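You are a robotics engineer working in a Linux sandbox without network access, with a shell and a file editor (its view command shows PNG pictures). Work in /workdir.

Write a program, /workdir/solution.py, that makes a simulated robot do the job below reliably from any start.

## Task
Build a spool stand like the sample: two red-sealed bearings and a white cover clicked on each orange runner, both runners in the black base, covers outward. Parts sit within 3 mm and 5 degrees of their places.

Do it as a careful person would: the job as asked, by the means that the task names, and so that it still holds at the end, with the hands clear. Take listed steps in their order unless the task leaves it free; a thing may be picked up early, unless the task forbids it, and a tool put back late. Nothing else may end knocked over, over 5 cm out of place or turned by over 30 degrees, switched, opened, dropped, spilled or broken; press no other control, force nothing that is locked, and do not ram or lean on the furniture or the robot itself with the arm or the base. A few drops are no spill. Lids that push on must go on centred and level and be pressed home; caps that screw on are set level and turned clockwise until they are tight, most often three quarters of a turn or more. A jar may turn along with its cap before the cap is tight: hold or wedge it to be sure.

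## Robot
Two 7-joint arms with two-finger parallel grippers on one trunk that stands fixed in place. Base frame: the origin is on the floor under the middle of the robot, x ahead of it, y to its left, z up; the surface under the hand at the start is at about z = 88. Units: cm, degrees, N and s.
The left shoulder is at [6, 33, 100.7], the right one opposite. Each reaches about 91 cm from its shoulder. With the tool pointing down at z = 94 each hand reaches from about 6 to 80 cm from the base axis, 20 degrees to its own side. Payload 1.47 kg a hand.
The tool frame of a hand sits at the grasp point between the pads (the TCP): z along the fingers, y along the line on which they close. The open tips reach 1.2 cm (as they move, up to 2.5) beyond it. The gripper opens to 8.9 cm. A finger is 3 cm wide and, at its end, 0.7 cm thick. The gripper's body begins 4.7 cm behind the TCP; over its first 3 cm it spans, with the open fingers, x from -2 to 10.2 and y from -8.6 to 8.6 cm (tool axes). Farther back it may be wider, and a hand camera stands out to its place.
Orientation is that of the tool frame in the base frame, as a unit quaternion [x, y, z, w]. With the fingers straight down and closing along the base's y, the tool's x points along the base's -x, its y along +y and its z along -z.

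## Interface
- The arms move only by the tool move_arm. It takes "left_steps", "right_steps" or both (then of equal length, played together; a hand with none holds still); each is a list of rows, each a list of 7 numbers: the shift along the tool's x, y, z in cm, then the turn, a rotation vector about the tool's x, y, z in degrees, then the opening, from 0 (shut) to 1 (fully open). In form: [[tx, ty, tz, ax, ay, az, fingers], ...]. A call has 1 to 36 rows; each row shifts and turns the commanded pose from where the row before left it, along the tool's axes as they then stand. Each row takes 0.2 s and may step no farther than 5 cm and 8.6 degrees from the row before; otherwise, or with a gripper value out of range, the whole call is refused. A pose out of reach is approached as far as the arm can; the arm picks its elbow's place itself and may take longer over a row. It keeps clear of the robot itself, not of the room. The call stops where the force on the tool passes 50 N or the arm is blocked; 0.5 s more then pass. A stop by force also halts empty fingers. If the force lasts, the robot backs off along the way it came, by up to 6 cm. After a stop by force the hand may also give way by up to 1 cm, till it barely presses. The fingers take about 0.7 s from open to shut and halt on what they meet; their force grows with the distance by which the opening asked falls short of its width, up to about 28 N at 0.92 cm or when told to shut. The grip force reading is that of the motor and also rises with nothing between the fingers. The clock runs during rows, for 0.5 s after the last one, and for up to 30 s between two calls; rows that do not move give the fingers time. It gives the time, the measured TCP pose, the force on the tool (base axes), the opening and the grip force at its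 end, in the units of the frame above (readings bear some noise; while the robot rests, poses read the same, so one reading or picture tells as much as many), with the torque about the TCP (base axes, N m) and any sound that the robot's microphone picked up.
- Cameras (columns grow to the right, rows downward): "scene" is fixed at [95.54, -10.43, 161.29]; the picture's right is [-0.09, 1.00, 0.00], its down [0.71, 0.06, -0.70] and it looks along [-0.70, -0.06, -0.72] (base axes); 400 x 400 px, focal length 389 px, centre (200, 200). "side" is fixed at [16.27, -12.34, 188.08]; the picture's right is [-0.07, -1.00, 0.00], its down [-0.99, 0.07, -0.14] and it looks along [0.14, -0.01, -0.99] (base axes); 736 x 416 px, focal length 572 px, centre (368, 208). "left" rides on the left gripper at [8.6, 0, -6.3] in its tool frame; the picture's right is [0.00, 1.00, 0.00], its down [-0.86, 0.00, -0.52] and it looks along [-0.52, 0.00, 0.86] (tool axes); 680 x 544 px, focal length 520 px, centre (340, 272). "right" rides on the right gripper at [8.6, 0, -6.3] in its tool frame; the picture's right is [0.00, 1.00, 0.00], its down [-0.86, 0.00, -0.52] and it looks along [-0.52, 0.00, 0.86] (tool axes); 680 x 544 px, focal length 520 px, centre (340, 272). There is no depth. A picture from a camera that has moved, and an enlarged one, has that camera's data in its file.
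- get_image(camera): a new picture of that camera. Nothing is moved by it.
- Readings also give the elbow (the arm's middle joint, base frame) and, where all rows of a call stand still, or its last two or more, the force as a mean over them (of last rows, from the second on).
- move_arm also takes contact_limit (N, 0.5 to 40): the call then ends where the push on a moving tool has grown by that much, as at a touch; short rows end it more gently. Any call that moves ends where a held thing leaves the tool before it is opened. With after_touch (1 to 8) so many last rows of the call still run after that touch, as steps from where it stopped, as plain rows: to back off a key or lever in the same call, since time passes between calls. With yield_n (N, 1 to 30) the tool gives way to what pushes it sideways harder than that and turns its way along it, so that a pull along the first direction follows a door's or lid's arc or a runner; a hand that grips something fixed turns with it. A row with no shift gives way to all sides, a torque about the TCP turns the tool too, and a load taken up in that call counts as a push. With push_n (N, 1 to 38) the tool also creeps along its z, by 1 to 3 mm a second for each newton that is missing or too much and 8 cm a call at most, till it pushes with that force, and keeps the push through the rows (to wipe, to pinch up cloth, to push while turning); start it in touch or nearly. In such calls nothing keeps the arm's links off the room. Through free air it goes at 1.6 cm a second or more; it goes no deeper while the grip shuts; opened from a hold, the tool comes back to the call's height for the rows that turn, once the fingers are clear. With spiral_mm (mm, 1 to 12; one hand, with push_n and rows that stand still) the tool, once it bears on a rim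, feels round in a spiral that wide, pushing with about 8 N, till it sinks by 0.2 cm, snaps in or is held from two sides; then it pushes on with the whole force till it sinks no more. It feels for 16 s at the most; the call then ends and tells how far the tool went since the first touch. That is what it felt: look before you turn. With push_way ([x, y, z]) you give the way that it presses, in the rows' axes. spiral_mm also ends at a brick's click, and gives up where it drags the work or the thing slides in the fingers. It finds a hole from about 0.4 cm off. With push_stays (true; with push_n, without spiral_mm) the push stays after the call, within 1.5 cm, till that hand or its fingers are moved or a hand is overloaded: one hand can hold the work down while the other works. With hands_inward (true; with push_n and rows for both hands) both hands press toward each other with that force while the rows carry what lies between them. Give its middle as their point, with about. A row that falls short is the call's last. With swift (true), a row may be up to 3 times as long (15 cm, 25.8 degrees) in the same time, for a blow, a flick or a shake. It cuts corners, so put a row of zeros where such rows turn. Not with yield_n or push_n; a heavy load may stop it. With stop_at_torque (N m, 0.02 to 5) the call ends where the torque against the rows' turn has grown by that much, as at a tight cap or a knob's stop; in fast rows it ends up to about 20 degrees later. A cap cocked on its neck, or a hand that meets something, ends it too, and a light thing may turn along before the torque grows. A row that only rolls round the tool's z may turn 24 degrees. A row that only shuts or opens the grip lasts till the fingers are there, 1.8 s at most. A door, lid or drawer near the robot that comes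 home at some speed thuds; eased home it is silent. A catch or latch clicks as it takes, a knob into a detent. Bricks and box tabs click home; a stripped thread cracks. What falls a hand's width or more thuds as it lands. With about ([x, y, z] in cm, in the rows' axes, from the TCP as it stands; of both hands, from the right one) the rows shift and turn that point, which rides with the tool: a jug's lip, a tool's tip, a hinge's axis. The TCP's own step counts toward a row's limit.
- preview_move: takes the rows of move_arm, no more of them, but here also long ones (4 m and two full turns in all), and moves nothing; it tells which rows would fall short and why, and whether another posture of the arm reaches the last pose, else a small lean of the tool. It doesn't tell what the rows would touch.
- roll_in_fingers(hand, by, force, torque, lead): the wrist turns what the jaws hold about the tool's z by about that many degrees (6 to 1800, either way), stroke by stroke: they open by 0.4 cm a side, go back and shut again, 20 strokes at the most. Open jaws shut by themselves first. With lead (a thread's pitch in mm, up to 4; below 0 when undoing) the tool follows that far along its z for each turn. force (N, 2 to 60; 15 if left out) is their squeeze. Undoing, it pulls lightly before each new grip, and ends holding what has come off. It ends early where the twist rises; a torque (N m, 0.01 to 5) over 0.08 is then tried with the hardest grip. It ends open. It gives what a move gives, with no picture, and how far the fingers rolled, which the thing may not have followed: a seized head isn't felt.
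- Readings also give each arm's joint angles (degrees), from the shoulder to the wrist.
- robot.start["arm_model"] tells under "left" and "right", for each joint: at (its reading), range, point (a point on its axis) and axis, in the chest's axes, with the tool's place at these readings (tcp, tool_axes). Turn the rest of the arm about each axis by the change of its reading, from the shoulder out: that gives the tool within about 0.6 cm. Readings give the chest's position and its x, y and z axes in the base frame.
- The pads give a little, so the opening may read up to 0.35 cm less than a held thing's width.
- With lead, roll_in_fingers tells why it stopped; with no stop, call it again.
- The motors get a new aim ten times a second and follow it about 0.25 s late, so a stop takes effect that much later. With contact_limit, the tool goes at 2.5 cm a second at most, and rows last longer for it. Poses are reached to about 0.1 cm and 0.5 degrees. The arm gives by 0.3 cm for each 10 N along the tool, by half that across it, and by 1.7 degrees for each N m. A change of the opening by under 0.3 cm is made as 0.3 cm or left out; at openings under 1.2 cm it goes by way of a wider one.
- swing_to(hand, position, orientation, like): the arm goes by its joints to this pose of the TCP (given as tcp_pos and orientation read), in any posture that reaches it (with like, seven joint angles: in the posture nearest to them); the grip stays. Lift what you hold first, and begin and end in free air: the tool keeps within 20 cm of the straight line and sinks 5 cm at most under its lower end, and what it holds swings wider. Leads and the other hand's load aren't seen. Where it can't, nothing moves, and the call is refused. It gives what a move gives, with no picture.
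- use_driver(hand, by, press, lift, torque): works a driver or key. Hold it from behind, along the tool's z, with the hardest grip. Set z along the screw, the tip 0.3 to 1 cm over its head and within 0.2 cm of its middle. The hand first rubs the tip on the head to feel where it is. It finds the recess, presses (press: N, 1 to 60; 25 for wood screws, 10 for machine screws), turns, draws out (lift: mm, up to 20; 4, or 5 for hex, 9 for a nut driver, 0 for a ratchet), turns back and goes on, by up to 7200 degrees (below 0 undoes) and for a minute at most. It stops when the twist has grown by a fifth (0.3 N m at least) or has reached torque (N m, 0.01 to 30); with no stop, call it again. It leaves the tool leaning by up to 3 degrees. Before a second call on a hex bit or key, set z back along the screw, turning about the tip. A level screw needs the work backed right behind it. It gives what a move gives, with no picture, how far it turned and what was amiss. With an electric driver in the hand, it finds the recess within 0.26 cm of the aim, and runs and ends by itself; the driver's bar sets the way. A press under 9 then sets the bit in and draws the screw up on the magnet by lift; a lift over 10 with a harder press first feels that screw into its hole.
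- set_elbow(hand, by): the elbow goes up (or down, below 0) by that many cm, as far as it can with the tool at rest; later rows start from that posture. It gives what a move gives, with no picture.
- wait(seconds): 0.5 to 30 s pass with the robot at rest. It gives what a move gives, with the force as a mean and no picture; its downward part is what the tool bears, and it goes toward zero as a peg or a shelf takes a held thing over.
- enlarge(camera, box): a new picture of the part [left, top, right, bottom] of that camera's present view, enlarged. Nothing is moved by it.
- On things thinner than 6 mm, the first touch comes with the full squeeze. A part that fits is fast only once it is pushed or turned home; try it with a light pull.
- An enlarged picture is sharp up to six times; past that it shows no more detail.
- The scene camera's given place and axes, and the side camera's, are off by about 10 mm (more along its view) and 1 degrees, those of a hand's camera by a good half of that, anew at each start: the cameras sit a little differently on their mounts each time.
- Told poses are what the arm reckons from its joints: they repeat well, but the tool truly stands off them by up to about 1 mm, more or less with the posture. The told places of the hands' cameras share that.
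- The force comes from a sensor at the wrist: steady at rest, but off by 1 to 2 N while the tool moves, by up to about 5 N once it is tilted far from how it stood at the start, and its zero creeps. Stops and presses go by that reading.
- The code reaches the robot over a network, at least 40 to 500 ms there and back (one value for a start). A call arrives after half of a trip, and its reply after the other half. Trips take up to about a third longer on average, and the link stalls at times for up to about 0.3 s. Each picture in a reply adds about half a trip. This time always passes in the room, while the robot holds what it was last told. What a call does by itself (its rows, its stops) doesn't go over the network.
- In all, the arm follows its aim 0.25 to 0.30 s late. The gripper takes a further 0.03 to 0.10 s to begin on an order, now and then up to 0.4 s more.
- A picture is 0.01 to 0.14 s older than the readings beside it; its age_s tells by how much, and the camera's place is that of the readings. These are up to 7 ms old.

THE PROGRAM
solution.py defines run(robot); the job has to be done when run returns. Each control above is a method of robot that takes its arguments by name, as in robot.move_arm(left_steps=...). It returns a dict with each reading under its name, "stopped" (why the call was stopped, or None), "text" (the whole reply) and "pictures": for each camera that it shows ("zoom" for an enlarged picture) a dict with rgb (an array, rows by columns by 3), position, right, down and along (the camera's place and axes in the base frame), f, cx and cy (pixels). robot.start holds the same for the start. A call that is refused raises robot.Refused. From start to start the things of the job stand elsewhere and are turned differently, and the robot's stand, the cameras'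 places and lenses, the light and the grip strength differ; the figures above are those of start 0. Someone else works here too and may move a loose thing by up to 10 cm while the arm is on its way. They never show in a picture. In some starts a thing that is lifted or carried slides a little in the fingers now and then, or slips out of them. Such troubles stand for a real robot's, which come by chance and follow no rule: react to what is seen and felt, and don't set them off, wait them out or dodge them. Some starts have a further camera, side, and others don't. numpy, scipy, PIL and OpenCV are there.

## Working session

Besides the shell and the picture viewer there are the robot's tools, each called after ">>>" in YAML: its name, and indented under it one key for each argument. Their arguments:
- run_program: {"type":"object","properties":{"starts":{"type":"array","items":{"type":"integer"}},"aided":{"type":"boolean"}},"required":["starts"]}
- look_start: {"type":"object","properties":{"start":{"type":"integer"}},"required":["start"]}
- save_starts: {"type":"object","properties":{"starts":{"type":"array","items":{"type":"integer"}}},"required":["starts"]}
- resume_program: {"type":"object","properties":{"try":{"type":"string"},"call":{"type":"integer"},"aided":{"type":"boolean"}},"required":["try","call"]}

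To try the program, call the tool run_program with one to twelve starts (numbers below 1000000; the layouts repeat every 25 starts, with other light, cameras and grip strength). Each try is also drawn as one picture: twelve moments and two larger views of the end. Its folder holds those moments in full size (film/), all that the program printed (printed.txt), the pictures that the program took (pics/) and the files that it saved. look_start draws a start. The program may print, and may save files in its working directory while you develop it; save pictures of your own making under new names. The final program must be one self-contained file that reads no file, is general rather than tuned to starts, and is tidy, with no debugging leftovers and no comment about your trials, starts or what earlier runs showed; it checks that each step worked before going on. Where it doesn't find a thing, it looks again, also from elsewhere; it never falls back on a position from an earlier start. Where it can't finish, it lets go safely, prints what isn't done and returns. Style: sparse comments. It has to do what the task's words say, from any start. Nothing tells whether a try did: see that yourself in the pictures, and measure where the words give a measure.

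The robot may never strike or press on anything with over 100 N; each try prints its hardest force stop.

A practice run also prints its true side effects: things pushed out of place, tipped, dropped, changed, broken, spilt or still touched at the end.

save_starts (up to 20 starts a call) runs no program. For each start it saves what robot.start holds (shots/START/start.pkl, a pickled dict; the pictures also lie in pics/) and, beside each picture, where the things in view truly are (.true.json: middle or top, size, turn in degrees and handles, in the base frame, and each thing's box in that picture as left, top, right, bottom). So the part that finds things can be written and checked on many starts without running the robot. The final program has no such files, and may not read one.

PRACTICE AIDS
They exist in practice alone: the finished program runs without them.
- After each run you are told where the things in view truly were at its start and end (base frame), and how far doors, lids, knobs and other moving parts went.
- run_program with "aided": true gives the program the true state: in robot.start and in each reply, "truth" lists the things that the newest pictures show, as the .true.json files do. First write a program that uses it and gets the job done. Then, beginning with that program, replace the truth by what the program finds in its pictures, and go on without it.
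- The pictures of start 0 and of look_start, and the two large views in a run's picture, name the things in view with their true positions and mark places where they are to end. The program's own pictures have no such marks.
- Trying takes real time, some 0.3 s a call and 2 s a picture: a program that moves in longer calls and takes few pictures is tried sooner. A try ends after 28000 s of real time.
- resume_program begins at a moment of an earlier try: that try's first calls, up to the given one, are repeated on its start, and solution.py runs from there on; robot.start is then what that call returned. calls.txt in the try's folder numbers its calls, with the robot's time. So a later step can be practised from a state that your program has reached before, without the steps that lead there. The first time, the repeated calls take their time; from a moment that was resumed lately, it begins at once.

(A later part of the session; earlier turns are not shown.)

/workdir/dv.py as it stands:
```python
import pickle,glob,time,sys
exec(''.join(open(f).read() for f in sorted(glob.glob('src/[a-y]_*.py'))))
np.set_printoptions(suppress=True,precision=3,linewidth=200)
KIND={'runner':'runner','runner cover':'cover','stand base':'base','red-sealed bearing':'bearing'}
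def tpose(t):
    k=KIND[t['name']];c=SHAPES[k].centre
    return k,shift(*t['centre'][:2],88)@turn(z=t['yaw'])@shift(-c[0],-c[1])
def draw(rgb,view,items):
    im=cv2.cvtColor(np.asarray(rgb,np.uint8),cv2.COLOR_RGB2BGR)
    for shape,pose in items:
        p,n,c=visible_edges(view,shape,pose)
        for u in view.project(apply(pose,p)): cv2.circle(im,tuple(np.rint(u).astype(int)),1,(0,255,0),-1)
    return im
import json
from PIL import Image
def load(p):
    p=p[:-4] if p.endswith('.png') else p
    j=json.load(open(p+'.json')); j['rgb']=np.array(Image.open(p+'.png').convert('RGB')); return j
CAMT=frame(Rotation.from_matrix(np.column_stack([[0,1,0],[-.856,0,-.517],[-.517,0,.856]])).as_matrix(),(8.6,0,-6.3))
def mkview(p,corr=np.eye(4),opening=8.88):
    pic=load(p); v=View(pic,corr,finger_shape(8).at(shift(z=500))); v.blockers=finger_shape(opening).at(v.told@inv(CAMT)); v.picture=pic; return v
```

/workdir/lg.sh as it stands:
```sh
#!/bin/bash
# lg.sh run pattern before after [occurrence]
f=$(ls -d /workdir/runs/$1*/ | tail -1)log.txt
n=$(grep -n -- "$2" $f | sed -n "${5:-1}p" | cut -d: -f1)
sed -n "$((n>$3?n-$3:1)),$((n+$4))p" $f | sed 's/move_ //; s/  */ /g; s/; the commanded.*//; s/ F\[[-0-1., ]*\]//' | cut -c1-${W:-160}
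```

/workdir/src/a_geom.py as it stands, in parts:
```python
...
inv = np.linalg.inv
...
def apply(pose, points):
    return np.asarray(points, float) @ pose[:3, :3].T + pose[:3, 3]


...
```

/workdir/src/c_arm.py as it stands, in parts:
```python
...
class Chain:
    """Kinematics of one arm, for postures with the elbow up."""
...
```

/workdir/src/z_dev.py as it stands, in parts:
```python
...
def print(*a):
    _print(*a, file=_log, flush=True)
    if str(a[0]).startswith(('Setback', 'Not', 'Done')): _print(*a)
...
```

```bash
cd /workdir; W=130 ./lg.sh 016_start1001 "right hand missed" 22 50
```

```text
 #259 517.3 l (58.81,0.29,98.92 y0.2 t134.8) F[0.2, -0.2, -0.8] w5.48 j7=25 e43,120 
 #260 518.6 l (58.80,0.29,98.90 y0.2 t134.8) F[0.5, 0.1, -0.9] w2.8 j7=25 e43,120 
Setback: a runner slipped out of the left hand.
> find runner(63.02,-0.15,88.00 y179.9 t0.0)
 #261 520.4 r (30.04,-35.05,113.93 y0.0 t179.8) F[0.0, 0.2, 0.1] w8.88 j7=-11 e-28,126 
> search R runner(63.02,-0.15,88.00 y179.9 t0.0)
 #262 521.6 l (58.78,0.34,101.06 y0.3 t134.8) F[0.1, 0.2, -0.8] w2.8 j7=26 e43,121 
 #263 523.5 swing l (58.83,0.34,101.00 y0.3 t134.8) F[0.3, 0.1, -1.3] w2.8 j7=2 e34,126 
 #264 527.3 l (29.94,35.02,113.99 y0.1 t179.6) F[0.3, 0.0, -0.9] w2.8 j7=-21 e22,125 
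 #265 531.2 r (58.95,-1.27,114.20 y-0.1 t148.9) F[0.4, 0.1, -0.2] w8.88 j7=51 e-31,129 
 #267 540.4 r (61.15,-6.01,101.67 y28.9 t179.9) F[0.1, 0.5, 0.3] w8.88 j7=13 e-31,122 
 fit#268 sight (62.17,-4.76,92.36 y-170.6 t109.4) d[-0.08 -0.1 -0.07][ 0.63 -0.15 0.25] s0.87 n369
> straighten runner(62.17,-4.76,92.36 y-170.6 t109.4)
> pick R runner(62.17,-4.76,92.36 y-170.6 t109.4) grip(w3.49 lean0 x-0.0)
 #269 542.9 r (61.14,-6.00,101.69 y28.9 t180.0) F[0.2, 0.4, 0.1] w6.0 j7=13 e-31,122 
 #270 544.9 r (61.07,-5.58,101.82 y9.8 t179.9) F[0.0, 0.3, 0.4] w6.0 j7=31 e-31,122 
 fit#271 sight (62.15,-4.75,92.38 y-170.7 t109.5) d[ 0.02 -0.02 -0.02][-0.1 -0.01 0.24] s0.93 n299
 #272 547.1 r (61.07,-5.58,101.81 y9.3 t179.9) F[0.2, 0.3, 0.2] w4.6 j7=32 e-31,122 
 #273 548.5 r (62.22,-5.28,98.25 y9.2 t179.6) F[-0.1, 0.5, 0.6] w4.6 j7=33 e-31,121 
 #274 551.7 r (62.26,-5.32,93.28 y9.2 t179.6) F[-0.3, 0.3, 0.2] w4.6 j7=34 e-31,120 7 
 #275 553.5 r (62.25,-5.31,93.24 y9.2 t179.6) F[0.1, 0.4, 0.3] w2.68 j7=34 e-31,120 
 #276 554.9 r (62.25,-5.30,93.24 y9.2 t179.6) F[0.0, 0.3, 0.3] w4.52 j7=34 e-31,120 
Setback: the right hand missed a runner.
 #277 556.2 r (62.21,-5.27,95.05 y9.2 t179.6) w4.52 j7=34 e-31,120 
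> straighten runner(62.15,-4.75,92.38 y-170.7 t109.5)
> pick L runner(62.15,-4.75,92.38 y-170.7 t109.5) grip(w3.49 lean0 x1.0)
 #278 557.6 l (29.97,34.98,114.00 y-0.0 t179.7) F[0.2, 0.6, -0.8] w6.0 j7=-21 e22,125 
 #279 558.8 r (62.20,-5.27,95.93 y9.2 t179.6) F[0.2, 0.2, -0.2] w4.52 j7=33 e-31,121 
 #280 562.5 r (30.10,-35.12,114.06 y0.1 t179.6) F[0.2, 0.0, 0.4] w4.52 j7=-24 e-20,125 
 #281 566.9 l (60.53,-2.65,101.77 y8.9 t179.7) F[-0.1, 0.3, -1.1] w6.0 j7=56 e24,117 
 fit#282 sight (62.25,-4.42,92.36 y-170.3 t108.8) d[-0.15 0.13 -0.29][ 0.66 -0.22 -0.64] s0.87 n356
 #283 569.1 l (60.55,-2.63,101.78 y8.9 t179.9) F[-0.3, 0.2, -1.0] w4.6 j7=56 e24,117 
 #284 570.5 l (61.37,-4.99,98.27 y9.8 t179.3) F[0.6, -0.3, -1.2] w4.6 j7=57 e22,115 
 #285 573.7 l (61.37,-5.08,93.27 y9.8 t179.3) F[0.4, -0.2, -1.1] w4.6 j7=60 e24,115 7 
 #286 575.2 l (61.37,-5.09,93.30 y9.8 t179.3) F[0.5, 0.1, -0.7] w2.64 j7=60 e24,115 
 #287 576.6 l (61.37,-5.09,93.30 y9.8 t179.3) F[0.3, 0.0, -0.8] w4.44 j7=60 e24,115 
Setback: the left hand missed a runner.
 #288 577.9 l (61.37,-5.07,94.99 y9.6 t179.3) F[0.1, 0.3, -0.9] w4.44 j7=59 e24,115 
> straighten runner(62.25,-4.42,92.36 y-170.3 t108.8)
> pick L runner(62.25,-4.42,92.36 y-170.3 t108.8) grip(w3.46 lean0 x1.0)
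 #289 579.3 l (61.37,-5.07,94.97 y9.8 t179.3) w5.96 j7=59 e24,115 
 #290 585.3 l (61.04,-2.25,101.84 y-170.2 t179.8) F[0.4, 0.1, -1.0] w5.96 j7=-120 e25,116 
 fit#291 sight (62.27,-4.53,92.26 y-169.9 t110.3) d[0. 0.06 0.14][-1.47 -0.5 0.36] s0.88 n443
 #292 587.6 l (61.05,-2.23,101.84 y-170.2 t179.8) F[0.5, 0.0, -1.0] w4.56 j7=-120 e25,116 
 #293 589.1 l (61.30,-5.36,98.14 y-169.8 t178.9) F[0.6, 0.0, -1.9] w4.56 j7=-119 e22,113 
 #294 592.5 l (61.36,-5.29,93.09 y-169.9 t178.4) F[0.6, -0.1, -0.5] w4.56 j7=-115 e24,112 7 
 #295 594.4 l (61.36,-5.30,93.13 y-169.9 t178.4) F[0.7, 0.1, -0.9] w2.68 j7=-115 e24,112 
 #296 595.9 l (61.36,-5.30,95.55 y-169.9 t178.4) F[-0.1, -0.2, -2.3] w2.6 j7=-117 e23,113 
> put_aside L
> put_down L (66.05,6.64,90.84 y-34.9 t50.0)
 #297 601.6 l (66.70,5.73,94.31 y-35.3 t121.0) F[-0.1, 0.0, -2.0] w2.6 j7=30 e21,116 
 #298 605.6 l (66.70,5.66,91.74 y-35.4 t121.0) F[0.2, -0.5, -0.9] w2.56 j7=32 e21,115 3 TOUCH 
 #299 607.0 l (66.70,5.66,91.73 y-35.4 t121.0) F[0.4, -0.4, -1.1] w3.52 j7=32 e21,115 
 #300 608.6 l (64.70,2.86,93.86 y-35.4 t121.0) F[0.0, -0.1, -1.5] w3.52 j7=30 e19,115 
> find runner(66.05,6.64,90.84 y-34.9 t50.0)
 #301 610.1 l (64.73,2.88,93.85 y-35.4 t121.0) F[0.4, 0.2, -1.4] w8.88 j7=30 e19,115 
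> search L runner(66.05,6.64,90.84 y-34.9 t50.0)
 #302 613.3 l (62.90,8.06,114.12 y0.2 t149.0) F[-0.2, -0.2, -0.8] w8.88 j7=43 e33,128 
 #304 618.3 l (64.65,6.73,100.09 y-22.3 t179.7) F[0.0, 0.2, -1.0] w8.88 j7=18 e30,118 
 fit#305 sight (65.13,5.42,88.07 y-39.4 t1.1) d[0. 0.27 0.05][0.63 0.65 0.21] s0.96 n237
 fit#305 sight (65.16,5.44,88.04 y-39.4 t0.0) d[0. 0.01 0.03][ 0. 0. -0.02] s0.94 n269
> stand_up runner(54.71,0.47,87.98 y63.8 t0.0)
> pick L runner(54.71,0.47,87.98 y63.8 t0.0) grip(w4.05 lean0 x-4.2)
 #306 623.5 l (64.65,6.73,100.07 y-22.3 t179.7) F[-0.2, 0.3, -1.1] w5.96 j7=18 e30,118 
 #307 627.3 l (54.10,2.09,100.09 y-116.2 t179.9) F[0.0, -0.2, -0.6] w5.96 j7=-58 e35,121 
 fit#308 sight (54.72,0.41,88.15 y63.9 t0.0) d[-0.04 -0.03 0.17][0. 0. 0.1] s0.96 n186
 #309 629.7 l (54.11,2.09,100.10 y-116.2 t179.9) F[-0.2, -0.1, -0.7] w5.16 j7=-58 e35,121 
 #310 631.4 l (51.07,-2.52,95.61 y-115.8 t179.9) F[0.0, 0.4, -1.0] w5.16 j7=-50 e34,120 
 #311 634.7 l (51.13,-2.47,90.50 y-115.8 t179.8) F[0.3, 0.1, -0.7] w5.16 j7=-49 e34,119 7 
 #312 640.7 l (51.13,-2.48,90.54 y-115.8 t179.8) F[0.4, 0.0, 0.3] w4.0 j7=-49 e34,119 
 #313 642.2 l (51.07,-2.48,92.99 y-115.8 t179.8) F[-0.1, 0.0, -1.5] w4.0 j7=-50 e34,120 
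> hand_over L R (55.00,-4.00,95.50 y180.0 t45.0) (0.70,3.60,1.35 y180.0 t90.0) 
 fit#314 <genexpr> (54.69,0.45,90.57 y64.8 t0.1) d[0.01 0.04 0.02][-0.26 0.07 0.67] s0.86 n142
```

```bash
cd /workdir; export W=125; ./lg.sh 016_start1001 "right hand fell short" 7 7; echo ======; ./lg.sh 016_start1003 "left hand fell short" 7 5; echo ======; ./lg.sh 016_start1010 "right hand fell short" 7 5; echo ======; ./lg.sh 016_start1004 "met something" 9 9; echo ======; ./lg.sh 016_start1005 "met something" 12 9
```

```text
 #351 725.5 l (63.15,9.63,93.92 y-39.3 t179.8) F[0.0, 0.1, -2.4] w4.0 j7=0 e34,121 
 #352 730.0 l (58.64,-13.90,98.59 y-155.7 t133.9) F[-0.3, -0.1, -1.8] w4.0 j7=-84 e37,116 
 fit#353 <genexpr> (54.91,-15.85,95.50 y-155.0 t45.3) d[-0.02 -0.19 0.06][-0.09 0.21 0.03] s0.94 n201
 fit#353 <genexpr> (54.91,-15.85,95.50 y-155.0 t45.2) d[-0.02 -0.19 0.06][-0.14 0.21 0.03] s0.95 n202
 #354 734.0 r (29.95,-34.87,113.95 y0.1 t179.7) F[0.0, 0.4, 0.1] w4.68 j7=-13 e-26,125 
 #355 735.9 swing r (30.02,-34.88,113.96 y0.1 t179.8) F[0.0, 0.5, 0.1] w4.68 j7=-27 e-19,124 
 #356 740.2 r (49.87,-26.17,107.19 y-117.7 t147.4) F[0.4, 1.2, 0.1] w4.68 j7=114 e-39,129 stopped in row 17 (right hand): the
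Setback: the right hand fell short.
> put_aside L
> put_down L (55.85,-16.54,88.02 y-64.9 t0.0)
 #357 743.1 swing r (49.88,-26.16,107.22 y-117.6 t147.5) F[0.2, 1.0, 0.0] w4.68 j7=105 e-34,129 
 #358 747.1 r (29.93,-35.00,113.84 y-0.0 t179.5) F[0.1, 0.2, 0.0] w4.68 j7=1 e-35,125 
 #359 750.7 l (55.89,-11.86,94.04 y-65.6 t179.0) F[0.0, -0.3, -1.7] w4.0 j7=-9 e21,116 
 #360 752.6 l (55.90,-11.81,92.77 y-65.3 t179.1) F[-0.2, 0.1, -2.0] w4.0 j7=-8 e22,116 7 
 #361 756.7 l (56.01,-11.84,90.51 y-65.3 t179.1) F[-0.5, -0.3, -0.7] w4.0 j7=-7 e22,115 3 TOUCH 
======
 #283 505.4 l (50.79,6.89,100.14 y72.8 t179.8) F[0.2, 0.8, 0.2] w6.0 j7=115 e34,128 
 fit#284 sight (49.83,8.37,88.06 y-107.0 t0.0) d[ 0.03 -0.05 -0.01][0. 0. 0.2] s0.91 n218
 #285 507.5 l (50.79,6.90,100.15 y72.8 t179.8) F[0.1, 0.9, -0.2] w5.19 j7=115 e34,128 
 #286 508.8 l (52.98,11.82,95.55 y72.9 t179.9) F[0.0, 0.7, -0.1] w5.19 j7=110 e35,128 
 #287 512.0 l (53.01,11.83,90.40 y72.9 t180.0) F[0.1, 0.8, 0.0] w5.19 j7=114 e36,127 7 
 #288 513.4 l (53.00,11.83,90.43 y72.9 t180.0) F[0.2, 0.8, 0.2] w4.0 j7=114 e36,127 
 #289 514.4 l (52.99,11.83,91.91 y73.0 t179.9) F[-0.1, 0.5, -0.8] w4.0 j7=113 e36,127 stopped in row 2 (left hand): the held 
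Setback: the left hand fell short.
 #290 515.7 l (52.94,11.82,94.95 y72.9 t179.8) F[0.2, 0.7, -1.2] w4.0 j7=110 e35,128 
> put_aside L
> put_down L (53.37,9.21,88.05 y162.9 t0.0)
 #291 519.0 l (56.77,5.95,94.04 y-17.0 t179.7) F[0.2, 0.7, -1.0] w4.0 j7=36 e37,121 
 #292 520.7 l (56.87,6.05,92.96 y-16.8 t179.8) F[0.2, 0.7, -0.6] w4.0 j7=36 e37,121 7 
======
 #167 327.2 r (77.27,-4.15,95.82 y-2.3 t148.2) F[-0.3, 0.3, 1.2] w6.27 j7=54 e-29,116 
 #168 330.2 r (79.97,-4.25,91.61 y-2.2 t148.1) F[-0.1, 0.8, 1.1] w6.27 j7=52 e-28,113 7 
 #169 331.4 r (79.97,-4.24,91.62 y-2.2 t148.1) F[-0.1, 1.0, 1.2] w5.19 j7=52 e-28,113 
 #170 332.8 r (79.93,-4.17,94.01 y-2.2 t148.1) F[0.1, 0.8, 0.4] w5.19 j7=50 e-27,113 
> put_down R (53.69,-6.94,88.00 y146.7 t0.0)
 #171 334.4 r (79.94,-4.23,101.01 y-2.2 t148.0) F[-0.2, 0.8, 0.6] w5.19 j7=44 e-26,114 
 #172 337.9 r (60.42,-6.75,101.15 y40.8 t150.4) F[-0.1, 0.5, 0.4] w5.19 j7=7 e-41,126 stopped in row 8 (right hand): the arm 
Setback: the right hand fell short.
> put_aside R
> put_down R (54.98,-14.02,88.84 y130.8 t50.0)
 #173 342.7 swing r (60.46,-6.73,101.14 y41.0 t150.4) F[-0.5, 0.8, 0.4] w5.19 j7=-41 e-25,129 
 #174 344.7 r (56.39,-12.72,101.05 y40.6 t162.0) F[-0.3, 0.5, -0.6] w5.19 j7=-33 e-18,121 
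 #175 348.8 r (56.48,-12.66,94.39 y40.8 t162.0) F[-0.1, 0.3, -0.7] w5.19 j7=-34 e-16,120 7 
======
 fit#204 sight (46.05,3.11,88.04 y-52.6 t0.0) d[-0.01 0.06 -0.01][0. 0. 0.19] s0.96 n343
 sits axle 2 True s1.00 n112 d[-0. 0.02 0.1 ]0.3
> pick R cover(32.59,-21.92,88.00 y-84.3 t0.0) grip(w3.68 lean0 x-0.0)
 #205 411.6 r (45.91,4.08,100.15 y-12.7 t179.4) F[0.0, -0.1, 0.4] w5.97 j7=31 e-14,123 
 #206 415.8 r (34.43,-22.89,99.48 y95.5 t179.9) F[0.3, 0.2, 0.3] w5.97 j7=-93 e-27,126 
 fit#207 sight (32.61,-21.84,88.08 y-84.2 t0.0) d[-0.08 0.03 0.08][0. 0. 0.14] s0.96 n279
 #208 417.7 r (34.44,-22.88,99.48 y95.4 t179.9) F[0.3, 0.0, 0.4] w4.76 j7=-93 e-27,126 
 #209 419.1 r (34.38,-21.59,95.59 y95.9 t179.7) F[0.0, 0.3, 0.3] w4.76 j7=-93 e-27,127 
 #210 422.5 r (34.58,-21.62,91.12 y95.8 t179.5) F[-0.3, 0.5, 1.8] w4.76 j7=-93 e-27,127 7 TOUCH 
Setback: the right hand met something on its way.
 #211 424.1 r (34.63,-21.64,94.94 y95.8 t179.6) F[0.1, -0.4, 0.1] w4.76 j7=-93 e-27,127 
> pick R cover(32.61,-21.84,88.08 y-84.2 t0.0) grip(w3.68 lean0 x0.0)
 #212 425.6 r (34.63,-21.63,94.91 y95.8 t179.6) F[0.2, -0.1, 0.3] w5.97 j7=-93 e-27,127 
 #213 427.0 r (34.57,-21.66,100.95 y95.8 t179.6) F[-0.3, -0.2, 0.2] w5.97 j7=-92 e-27,126 
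 #214 428.8 swing r (34.64,-21.69,101.00 y95.8 t179.6) F[-0.3, -0.3, 0.1] w5.97 j7=-82 e-33,128 
 #215 434.3 r (34.29,-20.44,101.00 y-84.0 t179.8) F[0.3, -0.2, 0.0] w5.97 j7=74 e-17,122 
 #216 436.2 r (34.31,-20.39,99.63 y-84.1 t179.9) F[0.2, 0.0, -0.1] w5.97 j7=74 e-17,122 7 
 fit#217 sight (32.61,-21.84,88.08 y-84.2 t0.0) d[-0. 0. 0.][ 0. 0. -0.] s0.00 n0
Setback: a cover has moved.
======
 #96 181.1 r (57.25,-4.62,91.37 y105.8 t179.4) F[-0.1, -0.2, -0.1] w2.88 j7=-63 e-31,124 
 #97 182.1 r (57.27,-4.65,95.83 y105.8 t179.4) F[0.4, -0.5, 0.1] w2.88 j7=-64 e-31,124 
 #98 183.7 r (56.37,-1.49,100.18 y105.8 t179.4) F[0.3, -0.4, 0.2] w2.88 j7=-62 e-30,124 
 fit#99 sight (54.78,-0.13,88.01 y-96.2 t0.0) d[ 0.02 0.01 -0.02][ 0. 0. -0.1] s0.95 n372
 sits axle 2 True s1.00 n92 d[ 0. -0. -0.01]0.1
> pick R cover(73.09,-22.56,88.00 y157.2 t0.0) grip(w3.68 lean0 x-0.0)
 #100 185.6 r (56.36,-1.50,100.17 y105.8 t179.4) F[0.2, -0.2, -0.1] w6.01 j7=-62 e-30,124 
 #101 190.2 r (71.32,-23.73,99.51 y-22.6 t179.6) F[-0.2, 0.0, 0.0] w6.01 j7=35 e-31,118 
 fit#102 sight (73.11,-22.61,87.92 y157.1 t0.0) d[-0.04 0.04 -0.08][ 0. 0. -0.08] s0.96 n282
 #103 191.6 r (71.31,-23.72,99.53 y-22.6 t179.6) F[-0.1, -0.4, 0.5] w4.79 j7=35 e-31,118 
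 #104 192.6 r (72.45,-24.28,95.38 y-23.1 t179.7) F[0.5, -0.4, 0.1] w4.79 j7=35 e-32,118 
 #105 195.7 r (72.45,-24.31,91.06 y-23.1 t179.4) F[-0.1, -0.5, 0.6] w4.79 j7=36 e-32,118 7 TOUCH 
Setback: the right hand met something on its way.
 #106 196.9 r (72.43,-24.26,94.96 y-23.1 t179.5) F[0.6, -0.5, -0.1] w4.79 j7=36 e-32,118 
> pick R cover(51.50,-33.02,88.00 y-67.7 t0.0) grip(w3.68 lean0 x-0.0)
 #107 198.2 r (72.45,-24.27,94.99 y-23.1 t179.4) F[0.1, -0.4, 0.0] w6.01 j7=36 e-32,118 
 #108 199.4 r (71.93,-24.39,100.93 y-23.1 t179.5) F[0.3, -0.4, -0.8] w6.01 j7=35 e-31,117 
 #109 200.7 swing r (71.96,-24.34,100.97 y-23.2 t179.5) F[0.6, -0.5, -0.2] w6.01 j7=31 e-30,117 
 #110 204.8 r (53.64,-33.49,100.95 y112.4 t179.8) F[0.4, -1.0, -0.5] w6.01 j7=-113 e-33,130 
 #111 206.4 r (53.64,-33.45,99.53 y112.3 t179.9) F[0.2, -0.4, -0.1] w6.01 j7=-113 e-33,130 7 
 fit#112 sight (51.43,-32.92,87.99 y-67.9 t0.0) d[-0.12 -0.03 -0.01][ 0. 0. -0.22] s0.91 n267
 #113 207.8 r (53.65,-33.45,99.54 y112.3 t179.9) F[0.1, -0.9, 0.2] w4.79 j7=-113 e-33,130 
```

```bash
cd /workdir; grep -h "stopped in" runs/01[56]*/log.txt | sed 's/.*stopped in row [0-9]* ([a-z]* hand): //' | cut -c1-110 | sort | uniq -c; grep -h "#356\|#355" runs/016_start1001/log.txt | cut -c1-260; grep -h " #172 " runs/016_start1010/log.txt | cut -c1-260;  W=125 ./lg.sh 016_start1003 "left hand fell short" 0 22 | tail -17; grep -n "^35[4-7] \|^36[0-9] " runs/016_start1001/calls.txt | head -3
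```

```text
      2 the arm was blocked (forearm on something outside); the commanded pose is now the measured one {'the right for
      2 the force on the tool passed its limit at 50 N (the readings are from after the stop); the commande {'heard': 
     10 the held thing left the tool; the commanded pose is now the measured one 
      1 the held thing left the tool; the commanded pose is now the measured one {'heard': 'thud'}
      #355 735.9 swing r (30.02,-34.88,113.96 y0.1 t179.8) F[0.0, 0.5, 0.1] w4.68 j7=-27 e-19,124   
      #356 740.2 move_ r (49.87,-26.17,107.19 y-117.7 t147.4) F[0.4, 1.2, 0.1] w4.68 j7=114 e-39,129  stopped in row 17 (right hand): the arm was blocked (forearm on something outside); the commanded pose is now the measured one {'the right forearm leant on so
      #172 337.9 move_ r (60.42,-6.75,101.15 y40.8 t150.4) F[-0.1, 0.5, 0.4] w5.19 j7=7 e-41,126  stopped in row 8 (right hand): the arm was blocked (forearm on something outside); the commanded pose is now the measured one {'the right forearm leant on somethi
 #293 524.7 l (56.92,6.05,90.42 y-17.2 t179.9) F[0.2, 0.8, 0.1] w4.0 j7=36 e37,121 3 TOUCH 
 #294 525.9 l (56.92,6.05,90.42 y-17.2 t179.9) F[0.0, 0.9, 0.1] w4.99 j7=36 e37,121 
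 #295 527.2 l (56.84,6.11,94.49 y-17.1 t180.0) F[0.6, 0.9, 0.2] w4.99 j7=34 e36,122 
> find runner(53.37,9.21,88.05 y162.9 t0.0)
 #296 528.6 l (56.85,6.11,94.44 y-17.2 t180.0) F[0.1, 0.8, 0.0] w8.87 j7=34 e36,122 
> search L runner(53.37,9.21,88.05 y162.9 t0.0)
 #297 529.9 l (56.81,6.07,100.93 y-17.2 t180.0) F[0.3, 1.1, -0.2] w8.87 j7=32 e35,123 
 #298 531.4 swing l (56.85,6.10,101.01 y-17.1 t179.8) F[0.1, 0.7, 0.0] w8.87 j7=22 e31,126 
 #299 533.6 l (48.91,8.03,114.18 y-0.1 t148.9) F[0.1, 1.2, 0.2] w8.87 j7=30 e28,129 
 #301 538.0 l (51.93,8.57,100.03 y-28.1 t179.9) F[0.0, 0.7, 0.3] w8.87 j7=6 e31,129 
 fit#302 sight (53.38,9.25,88.05 y163.1 t0.6) d[ 0. -0. 0.03][-0.42 -0.6 0.04] s0.96 n216
 fit#302 sight (53.37,9.24,88.03 y163.0 t0.0) d[-0. 0. -0.02][ 0. 0. -0.02] s0.96 n237
> stand_up runner(53.37,9.24,88.03 y163.0 t0.0)
> pick L runner(53.37,9.24,88.03 y163.0 t0.0) grip(w4.05 lean0 x-4.2)
 #303 542.9 l (51.92,8.57,100.04 y-28.0 t179.8) F[0.2, 0.7, 0.0] w6.0 j7=6 e31,129 
 #304 544.5 l (51.83,8.42,100.16 y-17.1 t179.9) F[0.1, 0.9, 0.2] w6.0 j7=17 e31,129 
 fit#305 sight (53.37,9.24,88.05 y163.0 t0.0) d[ 0. -0. 0.02][ 0. 0. -0.04] s0.96 n240
354:354 734.0 s move_arm
355:355 735.9 s swing_to
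356:356 740.2 s move_arm
```

```bash
cd /workdir; grep -h " #356 " runs/016_start1001/log.txt | cut -c150-600; grep -h " #172 " runs/016_start1010/log.txt | cut -c150-600; grep -c "leant" runs/01[3-6]*/log.txt | grep -v ":0"; grep -h "  r (\| r (" runs/01[56]*/log.txt | grep -o " e-[0-9]*" | sort | uniq -c | sort -k2 -t- -n | tail -8; ls runs/016_start1001/film | head -20; cat runs/016_start1001/pics/000_scene.json | head -c 600
```

```text
cked (forearm on something outside); the commanded pose is now the measured one {'the right forearm leant on something, up to 23 N': ''}
(forearm on something outside); the commanded pose is now the measured one {'the right forearm leant on something, up to 75 N': ''}
runs/016_start1001/log.txt:1
runs/016_start1010/log.txt:1
     32  e-35
      8  e-36
      1  e-37
      3  e-38
      3  e-39
      2  e-40
      3  e-41
      3  e-42
00_0s.png
01_46s.png
02_78s.png
03_128s.png
04_163s.png
05_230s.png
06_290s.png
07_407s.png
08_503s.png
09_696s.png
10_821s.png
11_890s.png
{"position": [110.91, -25.47, 162.79], "right": [0.1868, 0.9824, 0.0], "down": [0.7302, -0.1388, -0.6689], "along": [-0.6572, 0.125, -0.7433], "f": 419.3, "cx": 200.0, "cy": 200.0, "age_s": 0.086}
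```

View /workdir/runs/016_start1001/film.png

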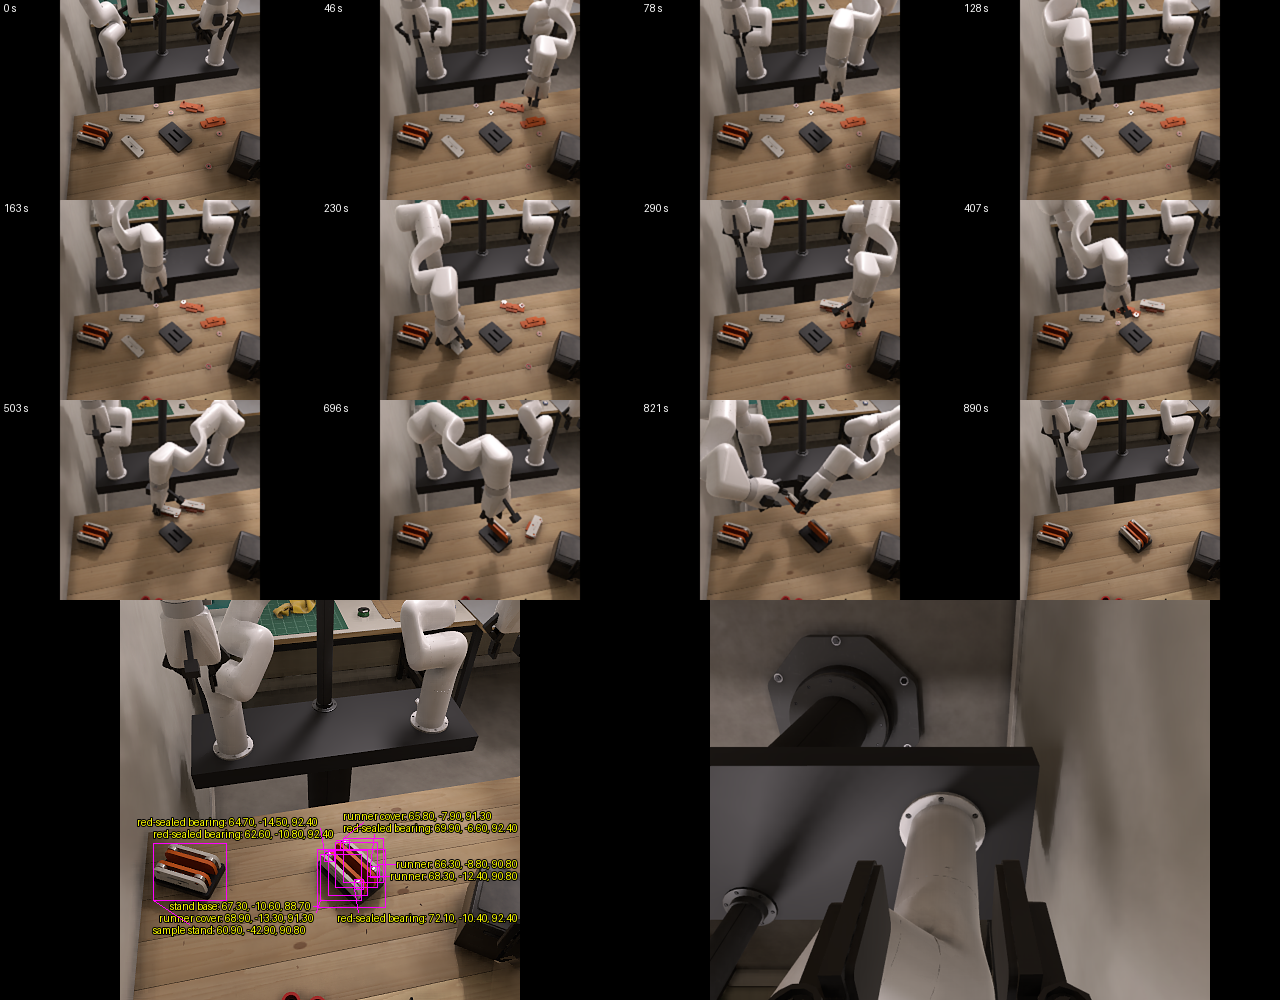

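```bash
cd /workdir; cat > t12.py <<'EOF'
from dv import *
st=pickle.load(open('shots/1/start.pkl','rb')); C=Chain(st,'right')
print('wrist_back',C.wrist_back,'side',C.wrist_side,'span',C.span,'\n',C.range.T)
print(apply(inv(C.tool),C.points))
EOF
python3 t12.py; grep -n "> hand_over" runs/016_start1001/log.txt | cut -c1-150; cat > src/zz.py <<'EOF'
EOF
rm src/zz.py; cp solution.py /tmp/keep.py; cat > solution.py <<'EOF'
import pickle
def run(robot):
    s=robot.start
    print({k:v for k,v in s.items() if k.startswith('right') and ('joint' in k or 'pos' in k or 'orient' in k or 'elbow' in k)})
EOF
```

```text
wrist_back 24.676807277577524 side 7.603098648588604 span 64.88501229167764 
 [[-175. -116. -175.   -3. -175.  -95. -175.]
 [ 175.  118.  175.  181.  175.  178.  175.]]
[[ 28.791 -15.126  20.282]
 [ 28.791 -15.126  20.282]
 [ 35.668 -25.046  -6.415]
 [ 31.732 -22.247  -8.474]
 [  6.109  -4.526 -24.677]
 [  6.109  -4.526 -24.677]
 [  0.003  -0.005 -14.98 ]]
319:> hand_over L R (63.00,0.00,95.50 y180.0 t45.0) (-0.70,3.60,1.35 y180.0 t90.0) 
396:> hand_over L R (55.00,-4.00,95.50 y180.0 t45.0) (0.70,3.60,1.35 y180.0 t90.0) 
443:> hand_over L R (55.00,-16.00,95.50 y-155.0 t45.0) (0.70,3.60,1.35 y0.0 t90.0) 
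483:> hand_over L R (55.00,-16.00,95.50 y-155.0 t45.0) (0.70,3.60,1.35 y0.0 t90.0) 
```

>>> resume_program:
  try: "runs/016_start1010"
  call: 172

```text
start 1010: the program ran to its end; ended at 337 s after 0 calls; force stops 0; side effects: ss runner is still touched; picture: runs/017_start1010/film.png
truly, at the start (base frame, cm): stand base middle [68.0, -7.0, 88.7], turned -90.0 degrees; runner middle [79.9, -4.3, 89.1], turned 87.0 degrees; red-sealed bearing middle [70.1, -20.4, 88.3], turned 159.0 degrees; red-sealed bearing middle [64.1, 17.9, 88.3], turned -20.0 degrees; runner middle [57.8, 1.8, 89.1], turned -90.0 degrees; red-sealed bearing middle [57.0, -8.4, 88.3], turned -169.0 degrees; red-sealed bearing middle [52.5, -15.1, 88.3], turned -139.0 degrees; runner cover middle [53.6, -26.5, 88.5], turned -84.0 degrees; runner cover middle [62.3, -22.4, 88.5], turned 66.0 degrees; sample stand middle [68.2, -38.5, 90.8], turned -138.0 degrees
truly, at the end (base frame, cm): stand base middle [68.0, -7.0, 88.7], turned -90.0 degrees; runner middle [59.8, -6.5, 98.7], turned 131.0 degrees; red-sealed bearing middle [70.1, -20.4, 88.3], turned 159.0 degrees; red-sealed bearing middle [64.1, 17.9, 88.3], turned -20.0 degrees; runner middle [55.6, 1.5, 89.1], turned -95.0 degrees; red-sealed bearing middle [57.0, -2.8, 89.2], turned -69.0 degrees; red-sealed bearing middle [57.7, 5.5, 89.2], turned -114.0 degrees; runner cover middle [56.2, 1.5, 90.2], turned -95.0 degrees; runner cover middle [62.3, -22.4, 88.5], turned 66.0 degrees; sample stand middle [68.2, -38.5, 90.8], turned -138.0 degrees; spares case latch middle [80.6, 22.0, 96.5], slid to 0.0 (shut 0.0, open 2.6); spares case lid middle [86.6, 17.7, 97.7], turned to -0.0 degrees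 (shut 0.0, open 96.0); printed pulley middle [91.0, -22.0, 88.5], turned -90.0 degrees; spares case middle [86.4, 17.9, 92.4], turned -125.0 degrees; printed pulley middle [89.5, -26.2, 88.5], turned -90.0 degrees; black fan duct middle [96.6, -4.7, 90.2], turned -99.0 degrees
truly, parts that move: spares case latch slides from 0 (shut) to 26 (open) mm: 0 at the start, 0 to 0 on the way, 0 at the end; spares case lid turns from 0 (shut) to 96 (open) degrees: -0 at the start, -0 to -0 on the way, -0 at the end; printer door turns from 0 (shut) to 100 (open) degrees: 57.1 at the start, 57.1 to 57.1 on the way, 57.1 at the end
{'right_tcp_pos': [60.08, -6.5, 101.16], 'right_orientation': [0.905, 0.34, 0.239, -0.09], 'right_joint angles': [-50.2, 32.9, 84.9, 111.4, -40.2, 40.1, 9.3], 'right_elbow': [20.42, -42.21, 124.98], "right joints allow a turn about the tool's z of": [190.0, -200.0]}
```

```bash
cd /workdir; cp /tmp/keep.py solution.py
```

```text
(no output)
```

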